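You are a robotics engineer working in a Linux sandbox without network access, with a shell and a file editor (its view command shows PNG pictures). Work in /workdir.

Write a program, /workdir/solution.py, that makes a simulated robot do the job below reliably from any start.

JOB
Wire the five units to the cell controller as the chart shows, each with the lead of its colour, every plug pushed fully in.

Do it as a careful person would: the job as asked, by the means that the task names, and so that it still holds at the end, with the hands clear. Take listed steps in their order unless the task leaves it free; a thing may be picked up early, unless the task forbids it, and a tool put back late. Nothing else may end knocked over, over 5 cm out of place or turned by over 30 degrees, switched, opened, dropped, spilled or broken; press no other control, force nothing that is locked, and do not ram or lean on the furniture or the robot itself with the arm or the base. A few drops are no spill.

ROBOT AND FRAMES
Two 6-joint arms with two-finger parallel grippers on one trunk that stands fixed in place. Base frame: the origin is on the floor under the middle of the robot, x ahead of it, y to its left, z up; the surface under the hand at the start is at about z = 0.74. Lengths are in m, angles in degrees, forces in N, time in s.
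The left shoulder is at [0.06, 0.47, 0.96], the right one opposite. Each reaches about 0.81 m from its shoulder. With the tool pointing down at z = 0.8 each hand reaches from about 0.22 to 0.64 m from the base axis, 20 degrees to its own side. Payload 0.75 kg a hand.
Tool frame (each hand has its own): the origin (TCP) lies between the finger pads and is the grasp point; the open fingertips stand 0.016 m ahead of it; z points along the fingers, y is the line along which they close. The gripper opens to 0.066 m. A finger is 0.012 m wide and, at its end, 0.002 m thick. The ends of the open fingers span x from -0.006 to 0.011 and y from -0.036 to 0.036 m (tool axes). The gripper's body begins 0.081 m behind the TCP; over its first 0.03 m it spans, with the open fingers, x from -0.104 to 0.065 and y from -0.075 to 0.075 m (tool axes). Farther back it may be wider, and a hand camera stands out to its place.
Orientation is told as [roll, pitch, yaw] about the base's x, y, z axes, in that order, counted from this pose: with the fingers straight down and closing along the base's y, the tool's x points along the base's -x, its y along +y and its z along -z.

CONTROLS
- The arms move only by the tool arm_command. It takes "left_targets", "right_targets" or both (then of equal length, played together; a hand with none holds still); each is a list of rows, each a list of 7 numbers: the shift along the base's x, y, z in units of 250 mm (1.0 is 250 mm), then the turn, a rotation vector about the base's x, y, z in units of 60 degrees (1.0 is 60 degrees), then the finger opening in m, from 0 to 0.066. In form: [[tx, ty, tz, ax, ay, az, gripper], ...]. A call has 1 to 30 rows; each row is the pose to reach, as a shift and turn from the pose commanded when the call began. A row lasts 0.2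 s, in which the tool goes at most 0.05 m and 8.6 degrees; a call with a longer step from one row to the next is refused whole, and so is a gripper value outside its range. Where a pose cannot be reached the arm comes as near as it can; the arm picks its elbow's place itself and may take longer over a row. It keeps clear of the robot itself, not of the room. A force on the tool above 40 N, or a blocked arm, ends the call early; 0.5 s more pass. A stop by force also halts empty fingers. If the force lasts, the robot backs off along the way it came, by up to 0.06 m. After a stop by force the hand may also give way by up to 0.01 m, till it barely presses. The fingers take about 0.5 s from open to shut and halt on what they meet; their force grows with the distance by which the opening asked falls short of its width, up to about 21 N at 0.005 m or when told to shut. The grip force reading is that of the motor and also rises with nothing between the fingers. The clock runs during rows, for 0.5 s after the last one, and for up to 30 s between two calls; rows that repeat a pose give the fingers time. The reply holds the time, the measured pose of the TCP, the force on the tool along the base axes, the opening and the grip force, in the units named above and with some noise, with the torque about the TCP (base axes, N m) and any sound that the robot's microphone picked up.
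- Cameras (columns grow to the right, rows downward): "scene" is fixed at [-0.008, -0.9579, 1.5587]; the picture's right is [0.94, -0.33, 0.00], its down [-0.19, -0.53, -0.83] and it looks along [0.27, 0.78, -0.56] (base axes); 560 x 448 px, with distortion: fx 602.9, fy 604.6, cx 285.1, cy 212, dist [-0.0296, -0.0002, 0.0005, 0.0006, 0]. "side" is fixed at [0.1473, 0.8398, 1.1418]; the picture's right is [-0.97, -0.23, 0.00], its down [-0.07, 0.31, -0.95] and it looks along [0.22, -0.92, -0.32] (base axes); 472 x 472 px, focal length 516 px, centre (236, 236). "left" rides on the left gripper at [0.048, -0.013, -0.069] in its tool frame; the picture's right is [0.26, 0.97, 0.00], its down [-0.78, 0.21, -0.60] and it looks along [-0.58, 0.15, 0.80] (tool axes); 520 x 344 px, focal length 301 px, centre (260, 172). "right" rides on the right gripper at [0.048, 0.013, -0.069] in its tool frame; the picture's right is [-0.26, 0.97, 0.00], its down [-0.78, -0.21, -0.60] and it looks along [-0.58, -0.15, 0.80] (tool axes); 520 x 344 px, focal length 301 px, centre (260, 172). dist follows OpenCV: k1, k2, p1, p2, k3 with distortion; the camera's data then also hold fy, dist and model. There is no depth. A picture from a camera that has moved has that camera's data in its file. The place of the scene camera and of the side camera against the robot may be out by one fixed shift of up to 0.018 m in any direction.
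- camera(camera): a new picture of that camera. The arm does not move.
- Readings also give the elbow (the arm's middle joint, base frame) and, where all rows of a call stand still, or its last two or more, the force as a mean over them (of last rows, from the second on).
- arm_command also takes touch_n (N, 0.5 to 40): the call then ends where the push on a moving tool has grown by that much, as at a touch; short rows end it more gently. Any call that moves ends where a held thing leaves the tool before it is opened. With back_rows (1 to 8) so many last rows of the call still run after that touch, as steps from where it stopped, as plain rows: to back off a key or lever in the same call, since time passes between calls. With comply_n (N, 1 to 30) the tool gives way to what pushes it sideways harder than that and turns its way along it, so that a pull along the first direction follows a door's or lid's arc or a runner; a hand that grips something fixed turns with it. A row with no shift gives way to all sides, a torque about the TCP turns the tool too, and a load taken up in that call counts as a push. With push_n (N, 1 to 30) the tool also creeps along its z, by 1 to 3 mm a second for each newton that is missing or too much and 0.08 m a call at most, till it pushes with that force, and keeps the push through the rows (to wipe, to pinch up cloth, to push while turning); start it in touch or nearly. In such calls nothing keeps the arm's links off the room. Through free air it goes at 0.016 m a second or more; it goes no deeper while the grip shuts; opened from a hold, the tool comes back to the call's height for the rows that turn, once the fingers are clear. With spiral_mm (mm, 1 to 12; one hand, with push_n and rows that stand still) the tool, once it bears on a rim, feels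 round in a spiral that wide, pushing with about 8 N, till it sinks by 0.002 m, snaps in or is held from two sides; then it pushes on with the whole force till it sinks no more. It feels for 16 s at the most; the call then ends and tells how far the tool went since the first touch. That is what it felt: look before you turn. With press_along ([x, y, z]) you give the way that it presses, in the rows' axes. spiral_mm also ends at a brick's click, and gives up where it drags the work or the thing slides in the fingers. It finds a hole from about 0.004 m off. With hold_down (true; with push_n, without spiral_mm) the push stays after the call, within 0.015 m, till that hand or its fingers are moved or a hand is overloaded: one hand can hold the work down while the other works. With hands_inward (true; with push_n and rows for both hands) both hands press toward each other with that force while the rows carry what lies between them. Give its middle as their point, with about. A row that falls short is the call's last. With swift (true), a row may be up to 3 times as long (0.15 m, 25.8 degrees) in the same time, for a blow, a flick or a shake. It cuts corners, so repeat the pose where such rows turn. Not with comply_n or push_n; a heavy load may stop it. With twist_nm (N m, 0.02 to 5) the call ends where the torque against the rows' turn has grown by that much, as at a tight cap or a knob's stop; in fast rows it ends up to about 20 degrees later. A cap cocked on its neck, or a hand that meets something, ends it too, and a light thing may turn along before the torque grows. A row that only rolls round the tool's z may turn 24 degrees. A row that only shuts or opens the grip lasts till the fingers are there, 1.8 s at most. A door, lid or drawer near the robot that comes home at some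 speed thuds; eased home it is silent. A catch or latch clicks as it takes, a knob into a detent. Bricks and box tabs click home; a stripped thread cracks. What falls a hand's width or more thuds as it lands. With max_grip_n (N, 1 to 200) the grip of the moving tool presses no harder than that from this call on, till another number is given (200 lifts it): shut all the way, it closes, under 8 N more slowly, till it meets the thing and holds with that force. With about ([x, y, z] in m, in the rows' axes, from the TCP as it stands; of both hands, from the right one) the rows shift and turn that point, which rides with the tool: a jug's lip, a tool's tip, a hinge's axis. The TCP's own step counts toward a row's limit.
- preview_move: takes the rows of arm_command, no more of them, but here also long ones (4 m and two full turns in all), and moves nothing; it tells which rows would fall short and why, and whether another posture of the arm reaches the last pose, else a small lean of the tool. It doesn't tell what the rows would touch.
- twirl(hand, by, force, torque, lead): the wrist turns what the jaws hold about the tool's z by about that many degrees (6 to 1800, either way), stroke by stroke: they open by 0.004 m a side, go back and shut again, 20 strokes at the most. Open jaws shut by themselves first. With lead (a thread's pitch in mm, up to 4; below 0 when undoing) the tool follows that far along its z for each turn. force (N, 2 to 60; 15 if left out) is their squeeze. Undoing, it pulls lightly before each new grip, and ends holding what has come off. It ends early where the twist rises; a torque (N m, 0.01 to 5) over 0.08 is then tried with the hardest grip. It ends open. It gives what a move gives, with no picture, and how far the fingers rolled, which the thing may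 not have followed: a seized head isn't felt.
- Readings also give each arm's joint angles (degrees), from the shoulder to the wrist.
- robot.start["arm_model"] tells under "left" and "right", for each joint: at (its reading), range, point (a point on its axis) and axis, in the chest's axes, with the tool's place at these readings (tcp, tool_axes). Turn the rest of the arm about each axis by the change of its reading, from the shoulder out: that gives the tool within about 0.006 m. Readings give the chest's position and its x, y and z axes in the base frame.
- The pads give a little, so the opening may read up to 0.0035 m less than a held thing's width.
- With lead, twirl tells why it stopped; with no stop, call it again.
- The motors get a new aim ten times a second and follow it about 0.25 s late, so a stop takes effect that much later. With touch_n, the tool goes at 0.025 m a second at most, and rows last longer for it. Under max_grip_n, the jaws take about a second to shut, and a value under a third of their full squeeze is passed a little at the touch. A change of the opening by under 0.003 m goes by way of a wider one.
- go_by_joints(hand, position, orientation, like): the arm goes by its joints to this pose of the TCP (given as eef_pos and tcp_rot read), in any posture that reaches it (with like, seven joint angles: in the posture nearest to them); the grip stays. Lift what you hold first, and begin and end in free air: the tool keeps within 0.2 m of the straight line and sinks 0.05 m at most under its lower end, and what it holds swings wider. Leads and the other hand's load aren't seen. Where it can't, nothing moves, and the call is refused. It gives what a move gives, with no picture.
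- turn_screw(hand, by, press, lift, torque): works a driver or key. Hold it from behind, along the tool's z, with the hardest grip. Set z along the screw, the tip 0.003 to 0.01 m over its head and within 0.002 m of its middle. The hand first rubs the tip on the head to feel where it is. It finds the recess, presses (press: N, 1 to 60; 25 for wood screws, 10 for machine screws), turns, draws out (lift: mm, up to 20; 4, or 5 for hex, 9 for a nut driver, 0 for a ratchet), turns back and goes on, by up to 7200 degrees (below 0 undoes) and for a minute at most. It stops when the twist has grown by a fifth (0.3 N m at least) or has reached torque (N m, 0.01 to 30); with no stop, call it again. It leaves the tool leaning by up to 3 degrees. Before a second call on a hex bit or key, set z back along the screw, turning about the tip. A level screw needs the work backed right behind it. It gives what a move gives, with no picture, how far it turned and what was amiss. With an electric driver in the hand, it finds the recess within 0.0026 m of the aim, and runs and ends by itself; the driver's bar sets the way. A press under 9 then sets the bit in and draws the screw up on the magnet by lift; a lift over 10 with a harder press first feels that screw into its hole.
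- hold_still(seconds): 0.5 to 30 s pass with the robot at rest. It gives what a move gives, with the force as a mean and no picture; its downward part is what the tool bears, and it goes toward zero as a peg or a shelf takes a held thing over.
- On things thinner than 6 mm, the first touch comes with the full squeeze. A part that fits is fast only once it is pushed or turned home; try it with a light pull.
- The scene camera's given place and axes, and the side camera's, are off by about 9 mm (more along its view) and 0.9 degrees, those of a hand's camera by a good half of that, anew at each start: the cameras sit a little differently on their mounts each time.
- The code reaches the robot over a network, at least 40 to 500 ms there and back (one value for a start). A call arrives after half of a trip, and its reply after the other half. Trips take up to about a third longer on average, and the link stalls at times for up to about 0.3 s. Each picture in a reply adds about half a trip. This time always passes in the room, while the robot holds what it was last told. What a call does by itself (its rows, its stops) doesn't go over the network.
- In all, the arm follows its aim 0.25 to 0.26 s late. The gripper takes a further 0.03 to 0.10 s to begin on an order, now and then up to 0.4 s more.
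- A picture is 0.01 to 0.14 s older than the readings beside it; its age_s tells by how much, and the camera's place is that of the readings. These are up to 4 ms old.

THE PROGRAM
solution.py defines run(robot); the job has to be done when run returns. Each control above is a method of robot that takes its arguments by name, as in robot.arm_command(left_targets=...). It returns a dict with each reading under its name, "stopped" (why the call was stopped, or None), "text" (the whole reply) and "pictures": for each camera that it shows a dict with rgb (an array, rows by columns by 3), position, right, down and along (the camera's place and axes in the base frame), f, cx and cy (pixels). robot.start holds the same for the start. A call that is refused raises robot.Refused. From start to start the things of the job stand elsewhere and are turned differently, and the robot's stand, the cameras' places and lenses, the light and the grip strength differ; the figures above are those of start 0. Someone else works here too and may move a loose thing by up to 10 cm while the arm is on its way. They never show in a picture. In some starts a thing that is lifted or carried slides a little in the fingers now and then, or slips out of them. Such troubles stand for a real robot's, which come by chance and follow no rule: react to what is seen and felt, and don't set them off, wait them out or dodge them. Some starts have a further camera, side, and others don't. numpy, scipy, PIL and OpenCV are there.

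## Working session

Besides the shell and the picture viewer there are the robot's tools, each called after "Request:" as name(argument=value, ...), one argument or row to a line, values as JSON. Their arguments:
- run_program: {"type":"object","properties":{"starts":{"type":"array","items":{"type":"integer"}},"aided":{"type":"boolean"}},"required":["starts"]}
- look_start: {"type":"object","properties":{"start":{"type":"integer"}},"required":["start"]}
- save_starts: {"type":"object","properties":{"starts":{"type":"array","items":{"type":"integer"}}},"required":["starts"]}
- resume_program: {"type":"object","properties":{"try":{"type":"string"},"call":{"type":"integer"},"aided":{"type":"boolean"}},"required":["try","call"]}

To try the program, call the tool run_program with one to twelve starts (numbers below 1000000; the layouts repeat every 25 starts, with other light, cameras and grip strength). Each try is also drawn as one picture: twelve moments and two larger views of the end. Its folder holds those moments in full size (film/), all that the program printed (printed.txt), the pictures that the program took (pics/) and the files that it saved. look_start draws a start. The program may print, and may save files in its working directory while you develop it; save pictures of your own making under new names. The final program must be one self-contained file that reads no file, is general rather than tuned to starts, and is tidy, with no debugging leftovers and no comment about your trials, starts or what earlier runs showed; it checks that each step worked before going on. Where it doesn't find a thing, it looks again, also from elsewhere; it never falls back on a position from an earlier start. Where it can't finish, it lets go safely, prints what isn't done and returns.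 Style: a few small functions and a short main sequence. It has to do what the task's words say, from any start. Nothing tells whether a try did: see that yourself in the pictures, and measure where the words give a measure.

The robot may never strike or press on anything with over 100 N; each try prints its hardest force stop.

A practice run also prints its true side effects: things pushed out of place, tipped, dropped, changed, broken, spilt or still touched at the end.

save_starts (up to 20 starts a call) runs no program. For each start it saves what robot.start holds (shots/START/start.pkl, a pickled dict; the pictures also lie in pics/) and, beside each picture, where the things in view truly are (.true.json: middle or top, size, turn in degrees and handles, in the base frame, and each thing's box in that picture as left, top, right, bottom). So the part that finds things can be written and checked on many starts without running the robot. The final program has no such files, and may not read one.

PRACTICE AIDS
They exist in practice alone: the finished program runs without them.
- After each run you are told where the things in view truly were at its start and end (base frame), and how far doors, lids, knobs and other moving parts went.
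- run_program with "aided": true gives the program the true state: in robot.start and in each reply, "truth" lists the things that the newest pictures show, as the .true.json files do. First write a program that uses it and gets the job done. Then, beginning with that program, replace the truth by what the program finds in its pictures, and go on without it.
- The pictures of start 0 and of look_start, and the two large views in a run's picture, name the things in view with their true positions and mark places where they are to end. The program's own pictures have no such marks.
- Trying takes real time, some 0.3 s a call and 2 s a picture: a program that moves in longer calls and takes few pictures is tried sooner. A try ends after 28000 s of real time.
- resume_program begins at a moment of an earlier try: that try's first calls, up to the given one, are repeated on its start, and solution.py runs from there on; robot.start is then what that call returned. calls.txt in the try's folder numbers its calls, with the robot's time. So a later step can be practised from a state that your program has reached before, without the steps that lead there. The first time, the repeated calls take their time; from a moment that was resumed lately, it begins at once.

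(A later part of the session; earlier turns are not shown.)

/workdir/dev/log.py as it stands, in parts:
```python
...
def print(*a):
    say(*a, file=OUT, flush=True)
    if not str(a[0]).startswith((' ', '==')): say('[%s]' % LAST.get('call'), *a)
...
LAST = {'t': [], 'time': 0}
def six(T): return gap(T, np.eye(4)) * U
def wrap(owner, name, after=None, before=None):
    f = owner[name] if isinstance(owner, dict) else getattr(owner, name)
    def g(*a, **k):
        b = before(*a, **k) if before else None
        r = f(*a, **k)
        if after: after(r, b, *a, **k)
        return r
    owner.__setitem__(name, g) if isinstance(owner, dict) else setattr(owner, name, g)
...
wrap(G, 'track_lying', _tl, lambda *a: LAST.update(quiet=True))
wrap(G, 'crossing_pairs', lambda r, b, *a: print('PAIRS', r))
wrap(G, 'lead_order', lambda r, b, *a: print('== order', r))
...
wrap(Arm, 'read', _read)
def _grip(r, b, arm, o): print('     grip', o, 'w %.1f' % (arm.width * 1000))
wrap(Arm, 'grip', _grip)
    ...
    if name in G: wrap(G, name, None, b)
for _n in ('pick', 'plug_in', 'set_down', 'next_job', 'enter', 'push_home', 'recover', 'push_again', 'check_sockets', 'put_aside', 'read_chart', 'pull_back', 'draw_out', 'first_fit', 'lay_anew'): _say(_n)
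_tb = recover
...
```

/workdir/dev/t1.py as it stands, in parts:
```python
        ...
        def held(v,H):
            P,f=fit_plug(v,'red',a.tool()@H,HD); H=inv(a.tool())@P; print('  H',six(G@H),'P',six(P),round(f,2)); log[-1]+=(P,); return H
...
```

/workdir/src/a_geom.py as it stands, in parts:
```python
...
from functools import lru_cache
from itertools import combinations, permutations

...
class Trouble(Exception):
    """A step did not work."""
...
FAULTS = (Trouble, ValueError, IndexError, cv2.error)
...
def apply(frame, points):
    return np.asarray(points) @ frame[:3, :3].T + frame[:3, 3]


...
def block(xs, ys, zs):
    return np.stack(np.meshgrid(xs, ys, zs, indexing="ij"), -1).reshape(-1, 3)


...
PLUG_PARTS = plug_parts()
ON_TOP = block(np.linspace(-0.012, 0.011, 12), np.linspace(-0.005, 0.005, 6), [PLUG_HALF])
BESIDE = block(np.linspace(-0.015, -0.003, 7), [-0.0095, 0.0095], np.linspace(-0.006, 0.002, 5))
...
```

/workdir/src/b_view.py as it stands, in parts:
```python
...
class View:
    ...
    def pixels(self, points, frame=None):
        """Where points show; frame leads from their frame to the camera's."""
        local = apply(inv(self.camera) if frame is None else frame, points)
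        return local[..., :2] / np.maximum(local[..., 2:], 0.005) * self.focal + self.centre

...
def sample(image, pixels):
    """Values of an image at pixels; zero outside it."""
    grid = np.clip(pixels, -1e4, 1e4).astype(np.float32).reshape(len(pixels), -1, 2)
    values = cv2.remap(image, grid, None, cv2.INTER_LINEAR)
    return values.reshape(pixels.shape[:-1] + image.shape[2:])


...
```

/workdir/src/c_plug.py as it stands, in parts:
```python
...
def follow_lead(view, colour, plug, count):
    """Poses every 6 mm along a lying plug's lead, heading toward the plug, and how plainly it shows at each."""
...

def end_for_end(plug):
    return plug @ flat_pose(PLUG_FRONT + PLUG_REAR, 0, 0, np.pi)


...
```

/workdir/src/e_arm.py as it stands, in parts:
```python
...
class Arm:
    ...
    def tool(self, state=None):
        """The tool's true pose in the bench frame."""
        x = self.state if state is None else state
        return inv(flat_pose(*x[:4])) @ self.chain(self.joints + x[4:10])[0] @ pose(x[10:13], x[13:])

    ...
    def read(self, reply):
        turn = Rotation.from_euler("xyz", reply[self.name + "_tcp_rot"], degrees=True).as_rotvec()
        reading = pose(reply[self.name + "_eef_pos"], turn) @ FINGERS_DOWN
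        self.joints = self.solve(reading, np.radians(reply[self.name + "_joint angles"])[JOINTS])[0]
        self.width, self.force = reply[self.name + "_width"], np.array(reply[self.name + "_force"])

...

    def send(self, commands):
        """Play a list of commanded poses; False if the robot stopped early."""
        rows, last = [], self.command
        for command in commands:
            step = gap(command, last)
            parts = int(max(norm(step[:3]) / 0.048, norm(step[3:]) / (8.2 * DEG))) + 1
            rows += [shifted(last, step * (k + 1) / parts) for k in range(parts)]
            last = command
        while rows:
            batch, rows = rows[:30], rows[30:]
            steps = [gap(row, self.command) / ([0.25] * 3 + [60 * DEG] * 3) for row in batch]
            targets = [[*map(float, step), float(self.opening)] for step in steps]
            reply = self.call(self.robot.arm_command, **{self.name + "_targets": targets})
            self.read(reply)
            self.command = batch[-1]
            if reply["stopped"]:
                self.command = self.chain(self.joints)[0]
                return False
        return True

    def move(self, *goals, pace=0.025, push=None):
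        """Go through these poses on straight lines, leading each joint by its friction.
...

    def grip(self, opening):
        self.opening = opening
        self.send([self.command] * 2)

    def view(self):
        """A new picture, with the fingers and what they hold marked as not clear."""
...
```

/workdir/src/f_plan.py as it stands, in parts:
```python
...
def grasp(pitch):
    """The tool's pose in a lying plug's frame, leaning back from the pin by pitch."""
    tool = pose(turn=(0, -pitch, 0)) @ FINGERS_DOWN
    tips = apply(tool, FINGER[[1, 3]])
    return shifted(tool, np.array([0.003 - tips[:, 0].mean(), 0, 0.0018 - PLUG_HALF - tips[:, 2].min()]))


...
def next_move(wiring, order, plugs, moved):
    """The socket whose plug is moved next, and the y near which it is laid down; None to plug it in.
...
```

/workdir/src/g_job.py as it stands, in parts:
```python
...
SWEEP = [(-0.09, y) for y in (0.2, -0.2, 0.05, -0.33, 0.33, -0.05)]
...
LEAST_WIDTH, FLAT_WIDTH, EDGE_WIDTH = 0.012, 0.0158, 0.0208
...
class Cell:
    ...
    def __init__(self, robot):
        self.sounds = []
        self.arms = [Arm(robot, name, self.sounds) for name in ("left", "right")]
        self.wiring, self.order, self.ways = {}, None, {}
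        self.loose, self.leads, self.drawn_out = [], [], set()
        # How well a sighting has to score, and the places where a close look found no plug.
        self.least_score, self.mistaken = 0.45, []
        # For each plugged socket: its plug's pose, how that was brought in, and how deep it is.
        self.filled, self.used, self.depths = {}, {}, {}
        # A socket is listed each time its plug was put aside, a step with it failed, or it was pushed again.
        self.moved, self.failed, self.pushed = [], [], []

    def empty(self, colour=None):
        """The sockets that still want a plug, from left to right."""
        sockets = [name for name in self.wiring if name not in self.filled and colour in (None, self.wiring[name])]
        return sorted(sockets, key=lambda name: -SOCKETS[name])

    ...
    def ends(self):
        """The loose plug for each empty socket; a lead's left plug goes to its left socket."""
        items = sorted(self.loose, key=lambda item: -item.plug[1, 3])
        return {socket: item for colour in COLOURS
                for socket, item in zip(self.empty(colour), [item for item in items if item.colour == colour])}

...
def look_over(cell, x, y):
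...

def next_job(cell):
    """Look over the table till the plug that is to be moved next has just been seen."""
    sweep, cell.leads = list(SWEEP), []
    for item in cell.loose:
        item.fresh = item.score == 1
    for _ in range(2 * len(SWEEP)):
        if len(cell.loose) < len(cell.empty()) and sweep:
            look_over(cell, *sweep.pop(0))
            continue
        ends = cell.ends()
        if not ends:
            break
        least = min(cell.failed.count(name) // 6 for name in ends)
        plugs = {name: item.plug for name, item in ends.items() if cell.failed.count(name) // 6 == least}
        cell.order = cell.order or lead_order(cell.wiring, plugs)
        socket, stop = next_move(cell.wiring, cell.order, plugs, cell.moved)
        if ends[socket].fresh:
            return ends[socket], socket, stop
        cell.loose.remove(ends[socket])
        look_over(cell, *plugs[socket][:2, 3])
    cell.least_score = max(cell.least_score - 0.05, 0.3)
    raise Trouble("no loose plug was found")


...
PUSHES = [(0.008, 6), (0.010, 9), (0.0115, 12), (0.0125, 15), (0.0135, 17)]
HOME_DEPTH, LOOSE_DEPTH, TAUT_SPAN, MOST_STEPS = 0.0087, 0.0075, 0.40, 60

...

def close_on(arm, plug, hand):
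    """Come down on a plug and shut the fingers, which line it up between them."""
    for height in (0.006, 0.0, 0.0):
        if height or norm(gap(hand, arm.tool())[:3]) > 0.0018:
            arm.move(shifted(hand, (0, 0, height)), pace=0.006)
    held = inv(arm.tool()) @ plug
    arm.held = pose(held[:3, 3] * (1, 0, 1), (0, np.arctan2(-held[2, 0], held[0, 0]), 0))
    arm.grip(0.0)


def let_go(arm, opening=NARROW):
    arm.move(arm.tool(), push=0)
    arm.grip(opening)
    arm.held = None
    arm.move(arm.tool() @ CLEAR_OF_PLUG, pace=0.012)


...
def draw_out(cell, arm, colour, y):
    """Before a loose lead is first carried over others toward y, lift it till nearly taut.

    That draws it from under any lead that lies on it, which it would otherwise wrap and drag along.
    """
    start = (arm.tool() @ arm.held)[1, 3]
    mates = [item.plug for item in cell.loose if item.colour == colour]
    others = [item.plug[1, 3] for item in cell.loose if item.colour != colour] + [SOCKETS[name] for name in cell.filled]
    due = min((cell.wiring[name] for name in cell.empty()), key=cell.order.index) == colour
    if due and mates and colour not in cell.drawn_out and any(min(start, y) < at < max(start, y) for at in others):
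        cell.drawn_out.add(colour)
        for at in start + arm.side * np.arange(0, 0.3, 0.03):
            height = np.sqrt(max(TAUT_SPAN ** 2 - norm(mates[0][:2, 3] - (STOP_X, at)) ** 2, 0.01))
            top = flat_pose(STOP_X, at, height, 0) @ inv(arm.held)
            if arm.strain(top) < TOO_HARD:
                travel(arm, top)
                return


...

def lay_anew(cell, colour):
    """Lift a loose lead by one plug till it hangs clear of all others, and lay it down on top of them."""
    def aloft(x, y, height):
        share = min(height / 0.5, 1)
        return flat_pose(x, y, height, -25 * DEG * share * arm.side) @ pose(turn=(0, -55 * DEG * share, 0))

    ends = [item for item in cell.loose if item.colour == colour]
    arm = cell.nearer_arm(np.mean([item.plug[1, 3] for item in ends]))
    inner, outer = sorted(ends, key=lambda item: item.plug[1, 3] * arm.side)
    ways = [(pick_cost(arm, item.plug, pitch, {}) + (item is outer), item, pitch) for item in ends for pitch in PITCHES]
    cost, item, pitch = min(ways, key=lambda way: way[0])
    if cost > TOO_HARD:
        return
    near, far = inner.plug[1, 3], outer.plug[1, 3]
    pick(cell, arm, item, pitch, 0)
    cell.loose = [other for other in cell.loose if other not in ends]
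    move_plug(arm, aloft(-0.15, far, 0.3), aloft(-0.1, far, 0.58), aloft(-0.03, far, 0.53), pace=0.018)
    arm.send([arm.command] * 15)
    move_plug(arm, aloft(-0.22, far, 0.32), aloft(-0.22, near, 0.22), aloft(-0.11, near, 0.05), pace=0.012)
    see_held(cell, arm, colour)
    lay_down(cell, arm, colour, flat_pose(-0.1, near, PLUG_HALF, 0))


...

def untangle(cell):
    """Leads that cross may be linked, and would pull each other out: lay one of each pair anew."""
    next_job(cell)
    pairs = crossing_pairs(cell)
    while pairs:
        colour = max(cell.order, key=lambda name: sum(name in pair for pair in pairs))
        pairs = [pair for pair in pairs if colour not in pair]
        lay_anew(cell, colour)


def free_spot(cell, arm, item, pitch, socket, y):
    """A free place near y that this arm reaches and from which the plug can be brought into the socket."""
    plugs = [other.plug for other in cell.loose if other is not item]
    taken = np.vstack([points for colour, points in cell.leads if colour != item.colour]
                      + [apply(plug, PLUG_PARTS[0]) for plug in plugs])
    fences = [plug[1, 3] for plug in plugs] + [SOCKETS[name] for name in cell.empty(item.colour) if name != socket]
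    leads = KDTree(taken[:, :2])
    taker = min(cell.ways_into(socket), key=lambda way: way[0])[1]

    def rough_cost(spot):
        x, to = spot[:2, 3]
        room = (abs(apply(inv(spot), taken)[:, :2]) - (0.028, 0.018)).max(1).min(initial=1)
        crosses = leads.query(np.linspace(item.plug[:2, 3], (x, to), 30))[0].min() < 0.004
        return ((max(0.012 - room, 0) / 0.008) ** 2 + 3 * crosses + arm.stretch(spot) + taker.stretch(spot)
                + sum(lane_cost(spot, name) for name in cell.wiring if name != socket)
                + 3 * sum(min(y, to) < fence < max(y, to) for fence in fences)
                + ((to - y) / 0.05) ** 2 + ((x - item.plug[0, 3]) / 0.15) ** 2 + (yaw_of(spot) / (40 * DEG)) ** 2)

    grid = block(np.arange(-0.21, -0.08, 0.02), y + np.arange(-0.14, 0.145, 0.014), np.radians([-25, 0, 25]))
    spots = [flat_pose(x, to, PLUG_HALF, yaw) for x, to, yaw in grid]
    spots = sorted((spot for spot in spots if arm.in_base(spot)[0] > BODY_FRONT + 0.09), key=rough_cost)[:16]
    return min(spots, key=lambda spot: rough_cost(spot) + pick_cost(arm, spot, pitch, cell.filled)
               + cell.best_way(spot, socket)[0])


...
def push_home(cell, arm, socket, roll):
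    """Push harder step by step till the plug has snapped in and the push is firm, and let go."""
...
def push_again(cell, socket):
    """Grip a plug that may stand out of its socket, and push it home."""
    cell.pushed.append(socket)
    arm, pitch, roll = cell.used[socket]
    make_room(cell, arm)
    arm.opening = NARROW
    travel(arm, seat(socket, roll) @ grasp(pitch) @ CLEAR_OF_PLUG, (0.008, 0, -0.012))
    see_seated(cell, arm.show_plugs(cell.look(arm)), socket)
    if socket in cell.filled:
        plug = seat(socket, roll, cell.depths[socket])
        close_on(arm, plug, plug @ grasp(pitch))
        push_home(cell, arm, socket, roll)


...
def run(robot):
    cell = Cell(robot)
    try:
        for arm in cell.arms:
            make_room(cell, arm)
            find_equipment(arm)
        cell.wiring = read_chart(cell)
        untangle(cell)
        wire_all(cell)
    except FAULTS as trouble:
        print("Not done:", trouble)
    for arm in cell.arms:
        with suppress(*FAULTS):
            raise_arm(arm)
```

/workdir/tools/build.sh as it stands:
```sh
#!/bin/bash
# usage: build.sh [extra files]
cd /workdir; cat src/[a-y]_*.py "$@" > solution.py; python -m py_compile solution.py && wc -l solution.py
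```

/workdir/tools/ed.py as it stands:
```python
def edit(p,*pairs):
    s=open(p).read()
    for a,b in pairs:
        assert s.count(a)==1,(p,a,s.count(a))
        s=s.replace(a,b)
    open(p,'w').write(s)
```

View /workdir/view/a.png

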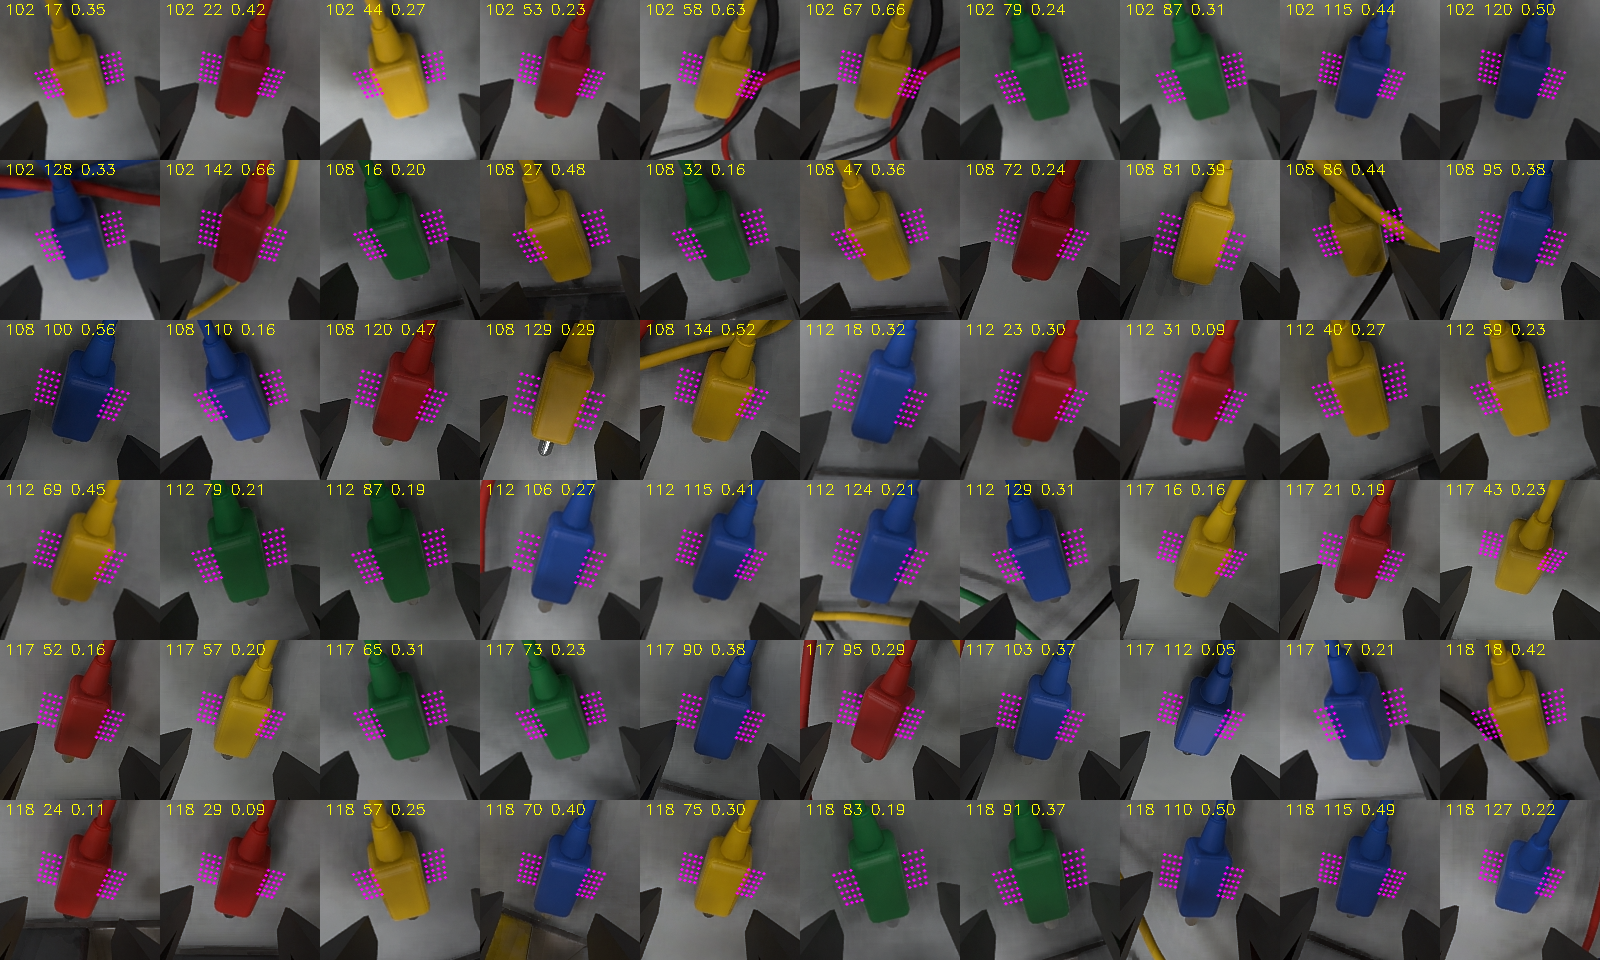

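```bash
cd /workdir && mkdir -p old/v19 && cp src/*.py old/v19/ && cat tools/ed.py && cat > /tmp/e1.py <<'EOF'
exec(open('tools/ed.py').read())
edit('src/a_geom.py',("from itertools import combinations, permutations","from itertools import pairwise, permutations, product"))
edit('src/e_arm.py',
('''    def send(self, commands):
''','''    def send(self, commands, **options):
'''),
('''**{self.name + "_targets": targets})''','''**{self.name + "_targets": targets}, **options)'''),
('''    def grip(self, opening):
        self.opening = opening
        self.send([self.command] * 2)
''','''    def grip(self, opening, force=200):
        self.opening = opening
        self.send([self.command] * 2, max_grip_n=force)
'''))
edit('src/c_plug.py',
('''def end_for_end(plug):''','''def twist_of(view, *leads):
    """The half turns that two lying leads, each given as (colour, plug), make about each other.

    Each crossing counts 1 if the upper lead, followed toward its plug, passes to the right there; else -1.
    """
    paths = [np.array([spot[:3, 3] for spot in (plug, *follow_lead(view, colour, plug, 66)[0])]) - (0, 0, 0.003)
             for colour, plug in leads]
    colours = np.array([np.median(sample(view.rgb, view.pixels(path)), 0) for path in paths])
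    twist = 0
    for (a, b), (c, d) in product(*map(pairwise, paths)):
        turn = np.cross(b - a, d - c)[2]
        shares = np.cross(c - a, [d - c, b - a])[:, 2] / (turn + 1e-12)
        if shares.min() >= 0 and shares.max() < 1:
            misses = norm(sample(view.rgb, view.pixels([a + shares[0] * (b - a)])) - colours, axis=1)
            twist += np.sign(turn * (misses[1] - misses[0]))
    return twist


def end_for_end(plug):'''))
s=open('src/g_job.py').read()
a=s.index('def lay_anew('); b=s.index('def free_spot(')
open('src/g_job.py','w').write(s[:a]+s[b:])
edit('src/g_job.py',
('''        self.loose, self.leads, self.drawn_out = [], [], set()
''','''        self.loose, self.leads, self.drawn_out = [], [], set()
        # Moves that come first: a socket, the socket over whose plug its own is carried, and to which side.
        self.untwists = []
'''),
('''def next_job(cell):
''','''def find_links(cell):
    """Leads that lie linked would pull each other out: plan to carry their neighbouring plugs over each other."""
    for x, y in SWEEP:
        if len(cell.loose) < len(cell.empty()):
            look_over(cell, x, y)
    plugs = {name: item.plug for name, item in cell.ends().items()}
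    for left, right in pairwise(sorted(plugs, key=lambda name: -plugs[name][1, 3])):
        one, other = cell.wiring[left], cell.wiring[right]
        ys = plugs[left][1, 3], plugs[right][1, 3]
        if (left, right) == (cell.empty(one)[1], cell.empty(other)[0]) and ys[0] - ys[1] < 0.16:
            twist = twist_of(look_over(cell, -0.28, np.mean(ys)), (one, plugs[left]), (other, plugs[right]))
            if twist == 2:
                cell.untwists += [(right, left, 1), (left, right, 1)]
            if twist == -2:
                cell.untwists += [(left, right, -1), (right, left, -1)]


def plan_move(cell, plugs):
    """As next_move, but linked leads are freed first."""
    while cell.untwists:
        socket, other, side = cell.untwists[0]
        if socket in plugs and other in plugs and cell.moved.count(socket) < 2:
            if side * (plugs[other][1, 3] - plugs[socket][1, 3]) > 0:
                return socket, plugs[other][1, 3] + side * 0.035
        cell.untwists, cell.moved = cell.untwists[1:], []
    cell.order = cell.order or lead_order(cell.wiring, plugs)
    return next_move(cell.wiring, cell.order, plugs, cell.moved)


def next_job(cell):
'''),
('''        cell.order = cell.order or lead_order(cell.wiring, plugs)
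        socket, stop = next_move(cell.wiring, cell.order, plugs, cell.moved)
        if ends''','''        socket, stop = plan_move(cell, plugs)
        if ends'''),
('''def close_on(arm, plug, hand):
    """Come down on a plug and shut the fingers, which line it up between them."""
''','''def close_on(arm, plug, hand, widest=FLAT_WIDTH):
    """Come down on a plug and shut the fingers: gently, and hard only if they hold nothing else. True if so."""
'''),
('''np.arctan2(-held[2, 0], held[0, 0]), 0))
    arm.grip(0.0)
''','''np.arctan2(-held[2, 0], held[0, 0]), 0))
    arm.grip(0.0, GENTLE_GRIP)
    if arm.width < widest + 0.001:
        arm.grip(0.0)
    return LEAST_WIDTH < arm.width < widest
'''),
('''    close_on(arm, plug, hand)
    if not LEAST_WIDTH < arm.width < (EDGE_WIDTH if on_edge else FLAT_WIDTH):
''','''    if not close_on(arm, plug, hand, EDGE_WIDTH if on_edge else FLAT_WIDTH):
'''),
('''HOME_DEPTH, LOOSE_DEPTH, TAUT_SPAN, MOST_STEPS = 0.0087, 0.0075, 0.40, 60''',
'''HOME_DEPTH, LOOSE_DEPTH, TAUT_SPAN, GENTLE_GRIP, MOST_STEPS = 0.0087, 0.0075, 0.40, 5, 60'''),
('''    due = min((cell.wiring[name] for name in cell.empty()), key=cell.order.index) == colour
''','''    due = cell.order and min((cell.wiring[name] for name in cell.empty()), key=cell.order.index) == colour
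'''),
('''    arm.move(arm.tool(), push=0)
    arm.grip(0.0)
''','''    arm.move(arm.tool(), push=0)
    arm.grip(0.0, 2 * GENTLE_GRIP)
'''),
('''                      + [apply(plug, PLUG_PARTS[0]) for plug in plugs])''','''                      + [apply(plug, PLUG_AND_TAIL) for plug in plugs])'''),
('''        untangle(cell)
''','''        with suppress(*FAULTS):
            find_links(cell)
'''),
('''        close_on(arm, plug, plug @ grasp(pitch))
        push_home(cell, arm, socket, roll)
''','''        if not close_on(arm, plug, plug @ grasp(pitch), EDGE_WIDTH):
            let_go(arm)
            raise Trouble(f"the plug in {socket} could not be gripped")
        push_home(cell, arm, socket, roll)
'''))
edit('src/a_geom.py',('''ON_TOP = block''','''PLUG_AND_TAIL = np.vstack([PLUG_PARTS[0], block(np.arange(-0.06, -0.02, 0.004), [0], [0])])
ON_TOP = block'''))
edit('dev/log.py',("wrap(G, 'crossing_pairs', lambda r, b, *a: print('PAIRS', r))","wrap(G, 'twist_of', lambda r, b, v, *a: print('TWIST' if abs(r) > 1 else ' twist', r, v.n, [x[0] for x in a]))"),
(", 'lay_anew'",", 'find_links'"),
("def _grip(r, b, arm, o): print('     grip', o,","def _grip(r, b, arm, o, f=''): print('     grip', o, f,"))
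EOF
python /tmp/e1.py
cat > dev/short.py <<'EOF'
_wire_all = wire_all
class Enough(Exception): pass
def lead_order(*a): raise Enough
def wire_all(cell):
    try: _wire_all(cell)
    except Enough: pass
    if LAST.get('linked'):
        for y in (0.25, 0.08, -0.08, -0.25):
            look_over(cell, -0.22, y)
        print('LOOSE', *['%s(%d %d %d)' % (i.colour[:3], *six(i.plug)[[0, 1, 5]]) for i in cell.loose])
wrap(G, 'find_links', lambda r, b, cell: LAST.update(linked=bool(cell.untwists)))
EOF
tools/build.sh dev/log.py dev/short.py; grep -n "def sample" -A5 src/b_view.py
```

```text
def edit(p,*pairs):
    s=open(p).read()
    for a,b in pairs:
        assert s.count(a)==1,(p,a,s.count(a))
        s=s.replace(a,b)
    open(p,'w').write(s)
1750 solution.py
70:def sample(image, pixels):
71-    """Values of an image at pixels; zero outside it."""
72-    grid = np.clip(pixels, -1e4, 1e4).astype(np.float32).reshape(len(pixels), -1, 2)
73-    values = cv2.remap(image, grid, None, cv2.INTER_LINEAR)
74-    return values.reshape(pixels.shape[:-1] + image.shape[2:])
75-
```

```bash
cd /workdir && python - <<'EOF'
exec(open('tools/ed.py').read())
edit('src/c_plug.py',("    Each crossing counts 1 if the upper lead, followed toward its plug, passes to the right there; else -1.\n","    Each crossing counts 1 or -1, by the way in which the upper lead passes over the lower.\n"))
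EOF
tools/build.sh dev/log.py dev/short.py; sed -i 's/^        if out:/        if out:\n            print(twist_of(v,A,B),end=" ")/' tools/lk3.py; cat tools/lib.py | head -8; python tools/lk3.py 019_127 019_128 019_133 019_138 019_139 019_129 019_149 019_123 | cut -c1-150
```

```text
1750 solution.py
import sys,pickle,time,json,glob,os; sys.path.insert(0,'tools')
from mont import mont
from pics import *
exec(''.join(open(f).read() for f in sorted(glob.glob('src/[a-y]_*.py'))))
np.set_printoptions(precision=1,suppress=True,linewidth=200)
class R: pass
def show(v,k=1):
    im=np.clip(v.rgb[...,::-1]*130*(.6+.4*v.clear[...,None])+30*(1-v.clear[...,None])*[1,0,0],0,255).astype('u1')
2.0 019_127 blue red 18 [35, 71] sum 2.0 [-234,187 -38° 0.0 1.0 | 0.0 1.0] [-318,159 81° 0.9 0.0 | 0.9 0.0]
1.0 019_127 red black 19 [21, 35] sum -1.0 [-214,88 -45° 0.1 0.0 | 0.4 0.0]
-1.0 019_128 blue red 15 [29, 37] sum 0.0 [-169,254 -66° 0.0 0.0 | 0.0 0.0]
-1.0 019_128 black yellow 19 [31, 14] sum -1.0 [-202,2 -31° 0.0 0.0 | 0.7 0.0]
1.0 019_128 black yellow 16 [71, 30] sum -1.0 [-235,-81 83° 0.0 0.4 | 0.0 0.7]
0.0 019_133 yellow green 15 [36, 29] sum 0.0 [-199,-181 -6° 1.0 0.0 | 1.0 0.0] [-211,-179 8° 1.0 0.0 | 1.0 0.0]
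1.0 019_138 blue red 18 [36, 27] sum 1.0 [-143,191 -68° 0.0 1.0 | 0.0 1.0]
0.0 019_139 black yellow 18 [36, 71] sum 0.0 [-179,-125 -52° 0.0 1.0 | 0.0 1.0] [-265,-157 87° 0.0 1.0 | 0.0 1.0]
-1.0 019_129 blue red 18 [38, 37] sum 0.0 [-125,193 -71° 0.0 0.0 | 0.1 0.0]
-1.0 019_129 yellow green 17 [27, 36] sum -1.0 [-139,-205 -56° 1.0 0.0 | 1.0 0.0]
-2.0 019_149 blue red 21 [40, 71] sum -1.0 [-178,227 -73° 0.0 0.0 | 0.0 0.0] [-244,153 68° 0.0 1.0 | 0.0 1.0]
0.0 019_149 black yellow 19 [71, 71] sum 0.0 [-135,-86 -67° 0.0 1.0 | 0.0 1.0] [-229,-4 52° 0.0 1.0 | 0.0 1.0]
1.0 019_149 yellow green 19 [71, 71] sum 1.0 [-205,-133 43° 1.0 0.0 | 1.0 0.0]
1.0 019_123 blue red 16 [37, 26] sum 1.0 [-198,180 -57° 0.0 1.0 | 0.0 1.0]
0.0 019_123 red black 13 [29, 71] sum 0.0 [-167,179 -33° 1.0 0.0 | 1.0 0.0] [-229,184 31° 1.0 0.0 | 1.0 0.0]
-1.0 019_123 red black 17 [22, 33] sum -1.0 [-247,89 -51° 1.0 0.0 | 1.0 0.0]
```

Request:
run_program(
  starts=[127,138,129,149,128,123,133,139],
  aided=true,
)

```text
start 127: the program ran to its end; ended at 367 s after 166 calls; force stops 0; side effects: none; picture: runs/020_start127/film.png
truly, at the start (base frame, m): blue lead middle [0.273, 0.205, 0.743]; blue plug middle [0.378, 0.292, 0.747], turned -64.0 degrees; blue plug middle [0.407, 0.227, 0.747], turned -66.0 degrees; red lead middle [0.298, 0.117, 0.744]; red plug middle [0.446, 0.175, 0.747], turned -79.0 degrees; red plug middle [0.406, 0.101, 0.747], turned -69.0 degrees; black lead middle [0.35, 0.016, 0.743]; black plug middle [0.484, 0.029, 0.747], turned -91.0 degrees; black plug middle [0.477, -0.038, 0.747], turned -104.0 degrees; yellow lead middle [0.321, -0.187, 0.743]; yellow plug middle [0.456, -0.167, 0.747], turned -97.0 degrees; yellow plug middle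 [0.448, -0.236, 0.747], turned -97.0 degrees; green lead middle [0.302, -0.386, 0.743]; green plug middle [0.422, -0.32, 0.747], turned -76.0 degrees; green plug middle [0.438, -0.388, 0.747], turned -76.0 degrees
truly, at the end (base frame, m): blue lead middle [0.235, 0.209, 0.74]; blue plug middle [0.378, 0.292, 0.747], turned -64.0 degrees; blue plug middle [0.34, 0.2, 0.748], turned -83.0 degrees; red lead middle [0.31, 0.158, 0.743]; red plug middle [0.457, 0.277, 0.747], turned -64.0 degrees; red plug middle [0.407, 0.101, 0.747], turned -69.0 degrees; black lead middle [0.307, 0.039, 0.743]; black plug middle [0.353, 0.035, 0.748], turned -122.0 degrees; black plug middle [0.477, -0.038, 0.747], turned -104.0 degrees; yellow lead middle [0.321, -0.187, 0.743]; yellow plug middle [0.456, -0.167, 0.747], turned -97.0 degrees; yellow plug middle [0.448, -0.236, 0.747], turned -97.0 degrees; green lead middle [0.302, -0.386, 0.743]; green plug middle [0.422, -0.32, 0.747], turned -76.0 degrees; green plug middle [0.438, -0.388, 0.747], turned -76.0 degrees
[34] TWIST 2.0 15 ['blue', 'red']
[36] TWIST 2.0 16 ['red', 'black']
[166] LOOSE red(-88 297 25) red(-138 121 21) yel(-96 -216 -6) yel(-88 -146 -5) gre(-123 -300 12) gre(-107 -370 11) blu(-167 312 26) blu(-205 219 6) bla(-191 53 -31) bla(-67 -17 -13)
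sim s 367 calls 166 real s 631 cpu 117

start 138: the program ran to its end; ended at 248 s after 118 calls; force stops 0; side effects: none; picture: runs/020_start138/film.png
truly, at the start (base frame, m): blue lead middle [0.356, 0.252, 0.743]; blue plug middle [0.46, 0.34, 0.747], turned -65.0 degrees; blue plug middle [0.491, 0.276, 0.747], turned -64.0 degrees; red lead middle [0.313, 0.218, 0.743]; red plug middle [0.448, 0.203, 0.748], turned -109.0 degrees; red plug middle [0.423, 0.138, 0.747], turned -111.0 degrees; black lead middle [0.373, 0.0, 0.743]; black plug middle [0.476, 0.018, 0.747], turned -62.0 degrees; black plug middle [0.509, -0.044, 0.747], turned -62.0 degrees; yellow lead middle [0.285, -0.056, 0.743]; yellow plug middle [0.419, -0.081, 0.747], turned -115.0 degrees; yellow plug middle [0.389, -0.144, 0.747], turned -115.0 degrees; green lead middle [0.343, -0.348, 0.743]; green plug middle [0.437, -0.249, 0.747], turned -58.0 degrees; green plug middle [0.474, -0.309, 0.747], turned -58.0 degrees; wiring chart middle [0.729, 0.125, 0.873], turned -93.0 degrees
truly, at the end (base frame, m): blue lead middle [0.284, 0.267, 0.743]; blue plug middle [0.46, 0.34, 0.747], turned -65.0 degrees; blue plug middle [0.355, 0.179, 0.747], turned -92.0 degrees; red lead middle [0.292, 0.227, 0.743]; red plug middle [0.417, 0.283, 0.747], turned -69.0 degrees; red plug middle [0.423, 0.138, 0.747], turned -111.0 degrees; black lead middle [0.373, 0.0, 0.743]; black plug middle [0.476, 0.018, 0.747], turned -62.0 degrees; black plug middle [0.509, -0.044, 0.747], turned -62.0 degrees; yellow lead middle [0.285, -0.056, 0.743]; yellow plug middle [0.419, -0.081, 0.747], turned -115.0 degrees; yellow plug middle [0.389, -0.144, 0.747], turned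 -115.0 degrees; green lead middle [0.343, -0.348, 0.743]; green plug middle [0.437, -0.249, 0.747], turned -58.0 degrees; green plug middle [0.474, -0.309, 0.747], turned -58.0 degrees
[34] TWIST 2.0 15 ['blue', 'red']
[118] LOOSE red(-128 252 20) red(-122 107 -21) yel(-126 -110 -23) yel(-156 -173 -23) gre(-108 -279 29) gre(-71 -339 27) blu(-85 309 25) blu(-190 147 -2) bla(-68 -11 27) bla(-35 -73 28)
sim s 248 calls 118 real s 455 cpu 98

start 129: the program ran to its end; ended at 345 s after 169 calls; force stops 0; side effects: none; picture: runs/020_start129/film.png
truly, at the start (base frame, m): blue lead middle [0.345, 0.177, 0.743]; blue plug middle [0.443, 0.272, 0.747], turned -63.0 degrees; blue plug middle [0.477, 0.211, 0.748], turned -62.0 degrees; red lead middle [0.354, 0.148, 0.743]; red plug middle [0.49, 0.152, 0.747], turned -102.0 degrees; red plug middle [0.474, 0.083, 0.747], turned -102.0 degrees; black lead middle [0.32, -0.049, 0.743]; black plug middle [0.455, -0.03, 0.747], turned -97.0 degrees; black plug middle [0.447, -0.1, 0.747], turned -97.0 degrees; yellow lead middle [0.332, -0.197, 0.743]; yellow plug middle [0.455, -0.14, 0.747], turned -80.0 degrees; yellow plug middle [0.467, -0.209, 0.748], turned -79.0 degrees; green lead middle [0.37, -0.264, 0.743]; green plug middle [0.505, -0.284, 0.747], turned -114.0 degrees; green plug middle [0.476, -0.348, 0.747], turned -113.0 degrees
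truly, at the end (base frame, m): blue lead middle [0.278, 0.136, 0.743]; blue plug middle [0.443, 0.272, 0.747], turned -62.0 degrees; blue plug middle [0.329, 0.057, 0.747], turned -63.0 degrees; red lead middle [0.306, 0.101, 0.753]; red plug middle [0.376, 0.022, 0.75], turned -123.0 degrees; red plug middle [0.437, 0.039, 0.749], turned -106.0 degrees; black lead middle [0.32, -0.049, 0.743]; black plug middle [0.455, -0.03, 0.747], turned -97.0 degrees; black plug middle [0.447, -0.1, 0.747], turned -97.0 degrees; yellow lead middle [0.3, -0.198, 0.743]; yellow plug middle [0.455, -0.14, 0.747], turned -80.0 degrees; yellow plug middle [0.352, -0.167, 0.749], turned -73.0 degrees; green lead middle [0.369, -0.267, 0.743]; green plug middle [0.505, -0.284, 0.747], turned -114.0 degrees; green plug middle [0.476, -0.348, 0.747], turned -113.0 degrees
[34] TWIST -2.0 15 ['blue', 'red']
[40] TWIST -2.0 18 ['yellow', 'green']
[169] LOOSE red(-168 44 -40) red(-107 60 -21) yel(-193 -146 16) yel(-90 -119 11) gre(-40 -263 -20) gre(-69 -328 -25) blu(-102 291 26) blu(-215 81 32) bla(-97 -79 -6) bla(-89 -10 -6)
sim s 344 calls 169 real s 621 cpu 116

start 149: the program ran to its end; ended at 111 s after 46 calls; force stops 0; side effects: none; picture: runs/020_start149/film.png
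truly, at the start (base frame, m): blue lead middle [0.268, 0.22, 0.743]; blue plug middle [0.346, 0.33, 0.748], turned -44.0 degrees; blue plug middle [0.392, 0.277, 0.747], turned -52.0 degrees; red lead middle [0.309, 0.235, 0.743]; red plug middle [0.443, 0.211, 0.747], turned -116.0 degrees; red plug middle [0.413, 0.147, 0.747], turned -113.0 degrees; black lead middle [0.369, -0.017, 0.743]; black plug middle [0.492, 0.039, 0.747], turned -85.0 degrees; black plug middle [0.504, -0.031, 0.747], turned -81.0 degrees; yellow lead middle [0.316, -0.042, 0.744]; yellow plug middle [0.447, -0.08, 0.747], turned -120.0 degrees; yellow plug middle [0.411, -0.14, 0.747], turned -119.0 degrees; green lead middle [0.385, -0.17, 0.743]; green plug middle [0.517, -0.201, 0.747], turned -119.0 degrees; green plug middle [0.485, -0.264, 0.747], turned -119.0 degrees
truly, at the end (base frame, m): blue lead middle [0.268, 0.22, 0.743]; blue plug middle [0.346, 0.33, 0.748], turned -44.0 degrees; blue plug middle [0.392, 0.277, 0.747], turned -52.0 degrees; red lead middle [0.309, 0.235, 0.743]; red plug middle [0.443, 0.211, 0.747], turned -116.0 degrees; red plug middle [0.413, 0.147, 0.747], turned -113.0 degrees; black lead middle [0.369, -0.017, 0.743]; black plug middle [0.492, 0.039, 0.747], turned -85.0 degrees; black plug middle [0.504, -0.031, 0.747], turned -81.0 degrees; yellow lead middle [0.316, -0.042, 0.744]; yellow plug middle [0.447, -0.08, 0.747], turned -120.0 degrees; yellow plug middle [0.411, -0.14, 0.747], turned -119.0 degrees; green lead middle [0.385, -0.17, 0.743]; green plug middle [0.517, -0.201, 0.747], turned -119.0 degrees; green plug middle [0.485, -0.264, 0.747], turned -119.0 degrees
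[40] TWIST -3.0 18 ['blue', 'red']
sim s 111 calls 46 real s 263 cpu 68

start 128: the program ran to its end; ended at 82 s after 36 calls; force stops 0; side effects: none; picture: runs/020_start128/film.png
truly, at the start (base frame, m): blue lead middle [0.31, 0.21, 0.744]; blue plug middle [0.429, 0.275, 0.747], turned -76.0 degrees; blue plug middle [0.447, 0.207, 0.747], turned -78.0 degrees; red lead middle [0.336, 0.151, 0.743]; red plug middle [0.468, 0.116, 0.747], turned -120.0 degrees; red plug middle [0.432, 0.055, 0.747], turned -119.0 degrees; black lead middle [0.385, -0.117, 0.744]; black plug middle [0.499, -0.047, 0.747], turned -71.0 degrees; black plug middle [0.521, -0.113, 0.747], turned -71.0 degrees; yellow lead middle [0.275, -0.107, 0.742]; yellow plug middle [0.406, -0.07, 0.747], turned -89.0 degrees; yellow plug middle [0.407, -0.14, 0.747], turned -89.0 degrees; green lead middle [0.337, -0.448, 0.743]; green plug middle [0.422, -0.341, 0.747], turned -53.0 degrees; green plug middle [0.464, -0.397, 0.747], turned -53.0 degrees; wiring chart middle [0.76, 0.036, 0.873], turned -82.0 degrees
truly, at the end (base frame, m): blue lead middle [0.31, 0.21, 0.744]; blue plug middle [0.429, 0.275, 0.747], turned -76.0 degrees; blue plug middle [0.447, 0.207, 0.747], turned -78.0 degrees; red lead middle [0.336, 0.151, 0.743]; red plug middle [0.468, 0.116, 0.747], turned -120.0 degrees; red plug middle [0.432, 0.055, 0.747], turned -119.0 degrees; black lead middle [0.385, -0.117, 0.744]; black plug middle [0.499, -0.047, 0.747], turned -71.0 degrees; black plug middle [0.521, -0.113, 0.747], turned -71.0 degrees; yellow lead middle [0.275, -0.107, 0.742]; yellow plug middle [0.406, -0.07, 0.747], turned -89.0 degrees; yellow plug middle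 [0.407, -0.14, 0.747], turned -89.0 degrees; green lead middle [0.337, -0.448, 0.743]; green plug middle [0.422, -0.341, 0.747], turned -53.0 degrees; green plug middle [0.464, -0.397, 0.747], turned -53.0 degrees
sim s 82 calls 36 real s 200 cpu 52

start 123: the program ran to its end; ended at 61 s after 32 calls; force stops 0; side effects: none; picture: runs/020_start123/film.png
truly, at the start (base frame, m): blue lead middle [0.314, 0.199, 0.744]; blue plug middle [0.415, 0.292, 0.747], turned -61.0 degrees; blue plug middle [0.445, 0.23, 0.747], turned -64.0 degrees; red lead middle [0.29, 0.118, 0.745]; red plug middle [0.415, 0.166, 0.748], turned -82.0 degrees; red plug middle [0.428, 0.097, 0.747], turned -86.0 degrees; black lead middle [0.361, 0.106, 0.743]; black plug middle [0.497, 0.129, 0.747], turned -96.0 degrees; black plug middle [0.486, 0.06, 0.747], turned -91.0 degrees; yellow lead middle [0.298, -0.175, 0.743]; yellow plug middle [0.428, -0.134, 0.747], turned -87.0 degrees; yellow plug middle [0.431, -0.204, 0.747], turned -87.0 degrees; green lead middle [0.36, -0.274, 0.743]; green plug middle [0.502, -0.257, 0.747], turned -117.0 degrees; green plug middle [0.47, -0.319, 0.747], turned -117.0 degrees; wiring chart middle [0.724, -0.04, 0.873], turned -92.0 degrees
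truly, at the end (base frame, m): blue lead middle [0.314, 0.199, 0.744]; blue plug middle [0.415, 0.292, 0.747], turned -61.0 degrees; blue plug middle [0.445, 0.23, 0.747], turned -64.0 degrees; red lead middle [0.29, 0.118, 0.745]; red plug middle [0.415, 0.166, 0.748], turned -82.0 degrees; red plug middle [0.428, 0.097, 0.747], turned -86.0 degrees; black lead middle [0.361, 0.106, 0.743]; black plug middle [0.497, 0.129, 0.747], turned -96.0 degrees; black plug middle [0.486, 0.06, 0.747], turned -91.0 degrees; yellow lead middle [0.298, -0.175, 0.743]; yellow plug middle [0.428, -0.134, 0.747], turned -87.0 degrees; yellow plug middle [0.431, -0.204, 0.747], turned -87.0 degrees; green lead middle [0.36, -0.274, 0.743]; green plug middle [0.502, -0.257, 0.747], turned -117.0 degrees; green plug middle [0.47, -0.319, 0.747], turned -117.0 degrees
sim s 61 calls 32 real s 151 cpu 36

start 133: the program ran to its end; ended at 91 s after 38 calls; force stops 0; side effects: none; picture: runs/020_start133/film.png
truly, at the start (base frame, m): blue lead middle [0.312, 0.369, 0.743]; blue plug middle [0.447, 0.351, 0.747], turned -113.0 degrees; blue plug middle [0.42, 0.286, 0.747], turned -113.0 degrees; red lead middle [0.298, 0.202, 0.743]; red plug middle [0.431, 0.232, 0.747], turned -92.0 degrees; red plug middle [0.429, 0.162, 0.747], turned -92.0 degrees; black lead middle [0.374, 0.095, 0.743]; black plug middle [0.517, 0.108, 0.747], turned -120.0 degrees; black plug middle [0.482, 0.047, 0.747], turned -120.0 degrees; yellow lead middle [0.376, -0.086, 0.743]; yellow plug middle [0.489, -0.009, 0.747], turned -70.0 degrees; yellow plug middle [0.513, -0.075, 0.747], turned -71.0 degrees; green lead middle [0.361, -0.205, 0.743]; green plug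 middle [0.496, -0.184, 0.747], turned -96.0 degrees; green plug middle [0.488, -0.254, 0.747], turned -96.0 degrees; wiring chart middle [0.746, 0.068, 0.873], turned -81.0 degrees
truly, at the end (base frame, m): blue lead middle [0.312, 0.369, 0.743]; blue plug middle [0.447, 0.351, 0.747], turned -113.0 degrees; blue plug middle [0.42, 0.286, 0.747], turned -113.0 degrees; red lead middle [0.298, 0.202, 0.743]; red plug middle [0.431, 0.232, 0.747], turned -92.0 degrees; red plug middle [0.429, 0.162, 0.747], turned -92.0 degrees; black lead middle [0.374, 0.095, 0.743]; black plug middle [0.517, 0.108, 0.747], turned -120.0 degrees; black plug middle [0.482, 0.047, 0.747], turned -120.0 degrees; yellow lead middle [0.376, -0.086, 0.743]; yellow plug middle [0.489, -0.009, 0.747], turned -70.0 degrees; yellow plug middle [0.513, -0.075, 0.747], turned -71.0 degrees; green lead middle [0.361, -0.205, 0.743]; green plug middle [0.496, -0.184, 0.747], turned -96.0 degrees; green plug middle [0.488, -0.254, 0.747], turned -96.0 degrees
sim s 91 calls 38 real s 204 cpu 51

start 139: the program ran to its end; ended at 95 s after 39 calls; force stops 0; side effects: none; picture: runs/020_start139/film.png
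truly, at the start (base frame, m): blue lead middle [0.335, 0.186, 0.743]; blue plug middle [0.433, 0.28, 0.747], turned -61.0 degrees; blue plug middle [0.467, 0.219, 0.747], turned -61.0 degrees; red lead middle [0.269, -0.022, 0.742]; red plug middle [0.367, 0.074, 0.747], turned -60.0 degrees; red plug middle [0.401, 0.013, 0.747], turned -60.0 degrees; black lead middle [0.325, -0.16, 0.743]; black plug middle [0.423, -0.066, 0.747], turned -61.0 degrees; black plug middle [0.457, -0.127, 0.747], turned -61.0 degrees; yellow lead middle [0.363, -0.245, 0.744]; yellow plug middle [0.491, -0.195, 0.747], turned -85.0 degrees; yellow plug middle [0.496, -0.265, 0.747], turned -85.0 degrees; green lead middle [0.351, -0.411, 0.743]; green plug middle [0.479, -0.365, 0.747], turned -85.0 degrees; green plug middle [0.485, -0.435, 0.747], turned -85.0 degrees
truly, at the end (base frame, m): blue lead middle [0.335, 0.186, 0.743]; blue plug middle [0.433, 0.28, 0.747], turned -61.0 degrees; blue plug middle [0.467, 0.219, 0.747], turned -61.0 degrees; red lead middle [0.269, -0.022, 0.742]; red plug middle [0.367, 0.074, 0.747], turned -60.0 degrees; red plug middle [0.401, 0.013, 0.747], turned -60.0 degrees; black lead middle [0.325, -0.16, 0.743]; black plug middle [0.423, -0.066, 0.747], turned -61.0 degrees; black plug middle [0.457, -0.127, 0.747], turned -61.0 degrees; yellow lead middle [0.363, -0.245, 0.744]; yellow plug middle [0.491, -0.195, 0.747], turned -85.0 degrees; yellow plug middle [0.496, -0.265, 0.747], turned -85.0 degrees; green lead middle [0.351, -0.411, 0.743]; green plug middle [0.479, -0.365, 0.747], turned -85.0 degrees; green plug middle [0.485, -0.435, 0.747], turned -85.0 degrees
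sim s 94 calls 39 real s 224 cpu 58
```

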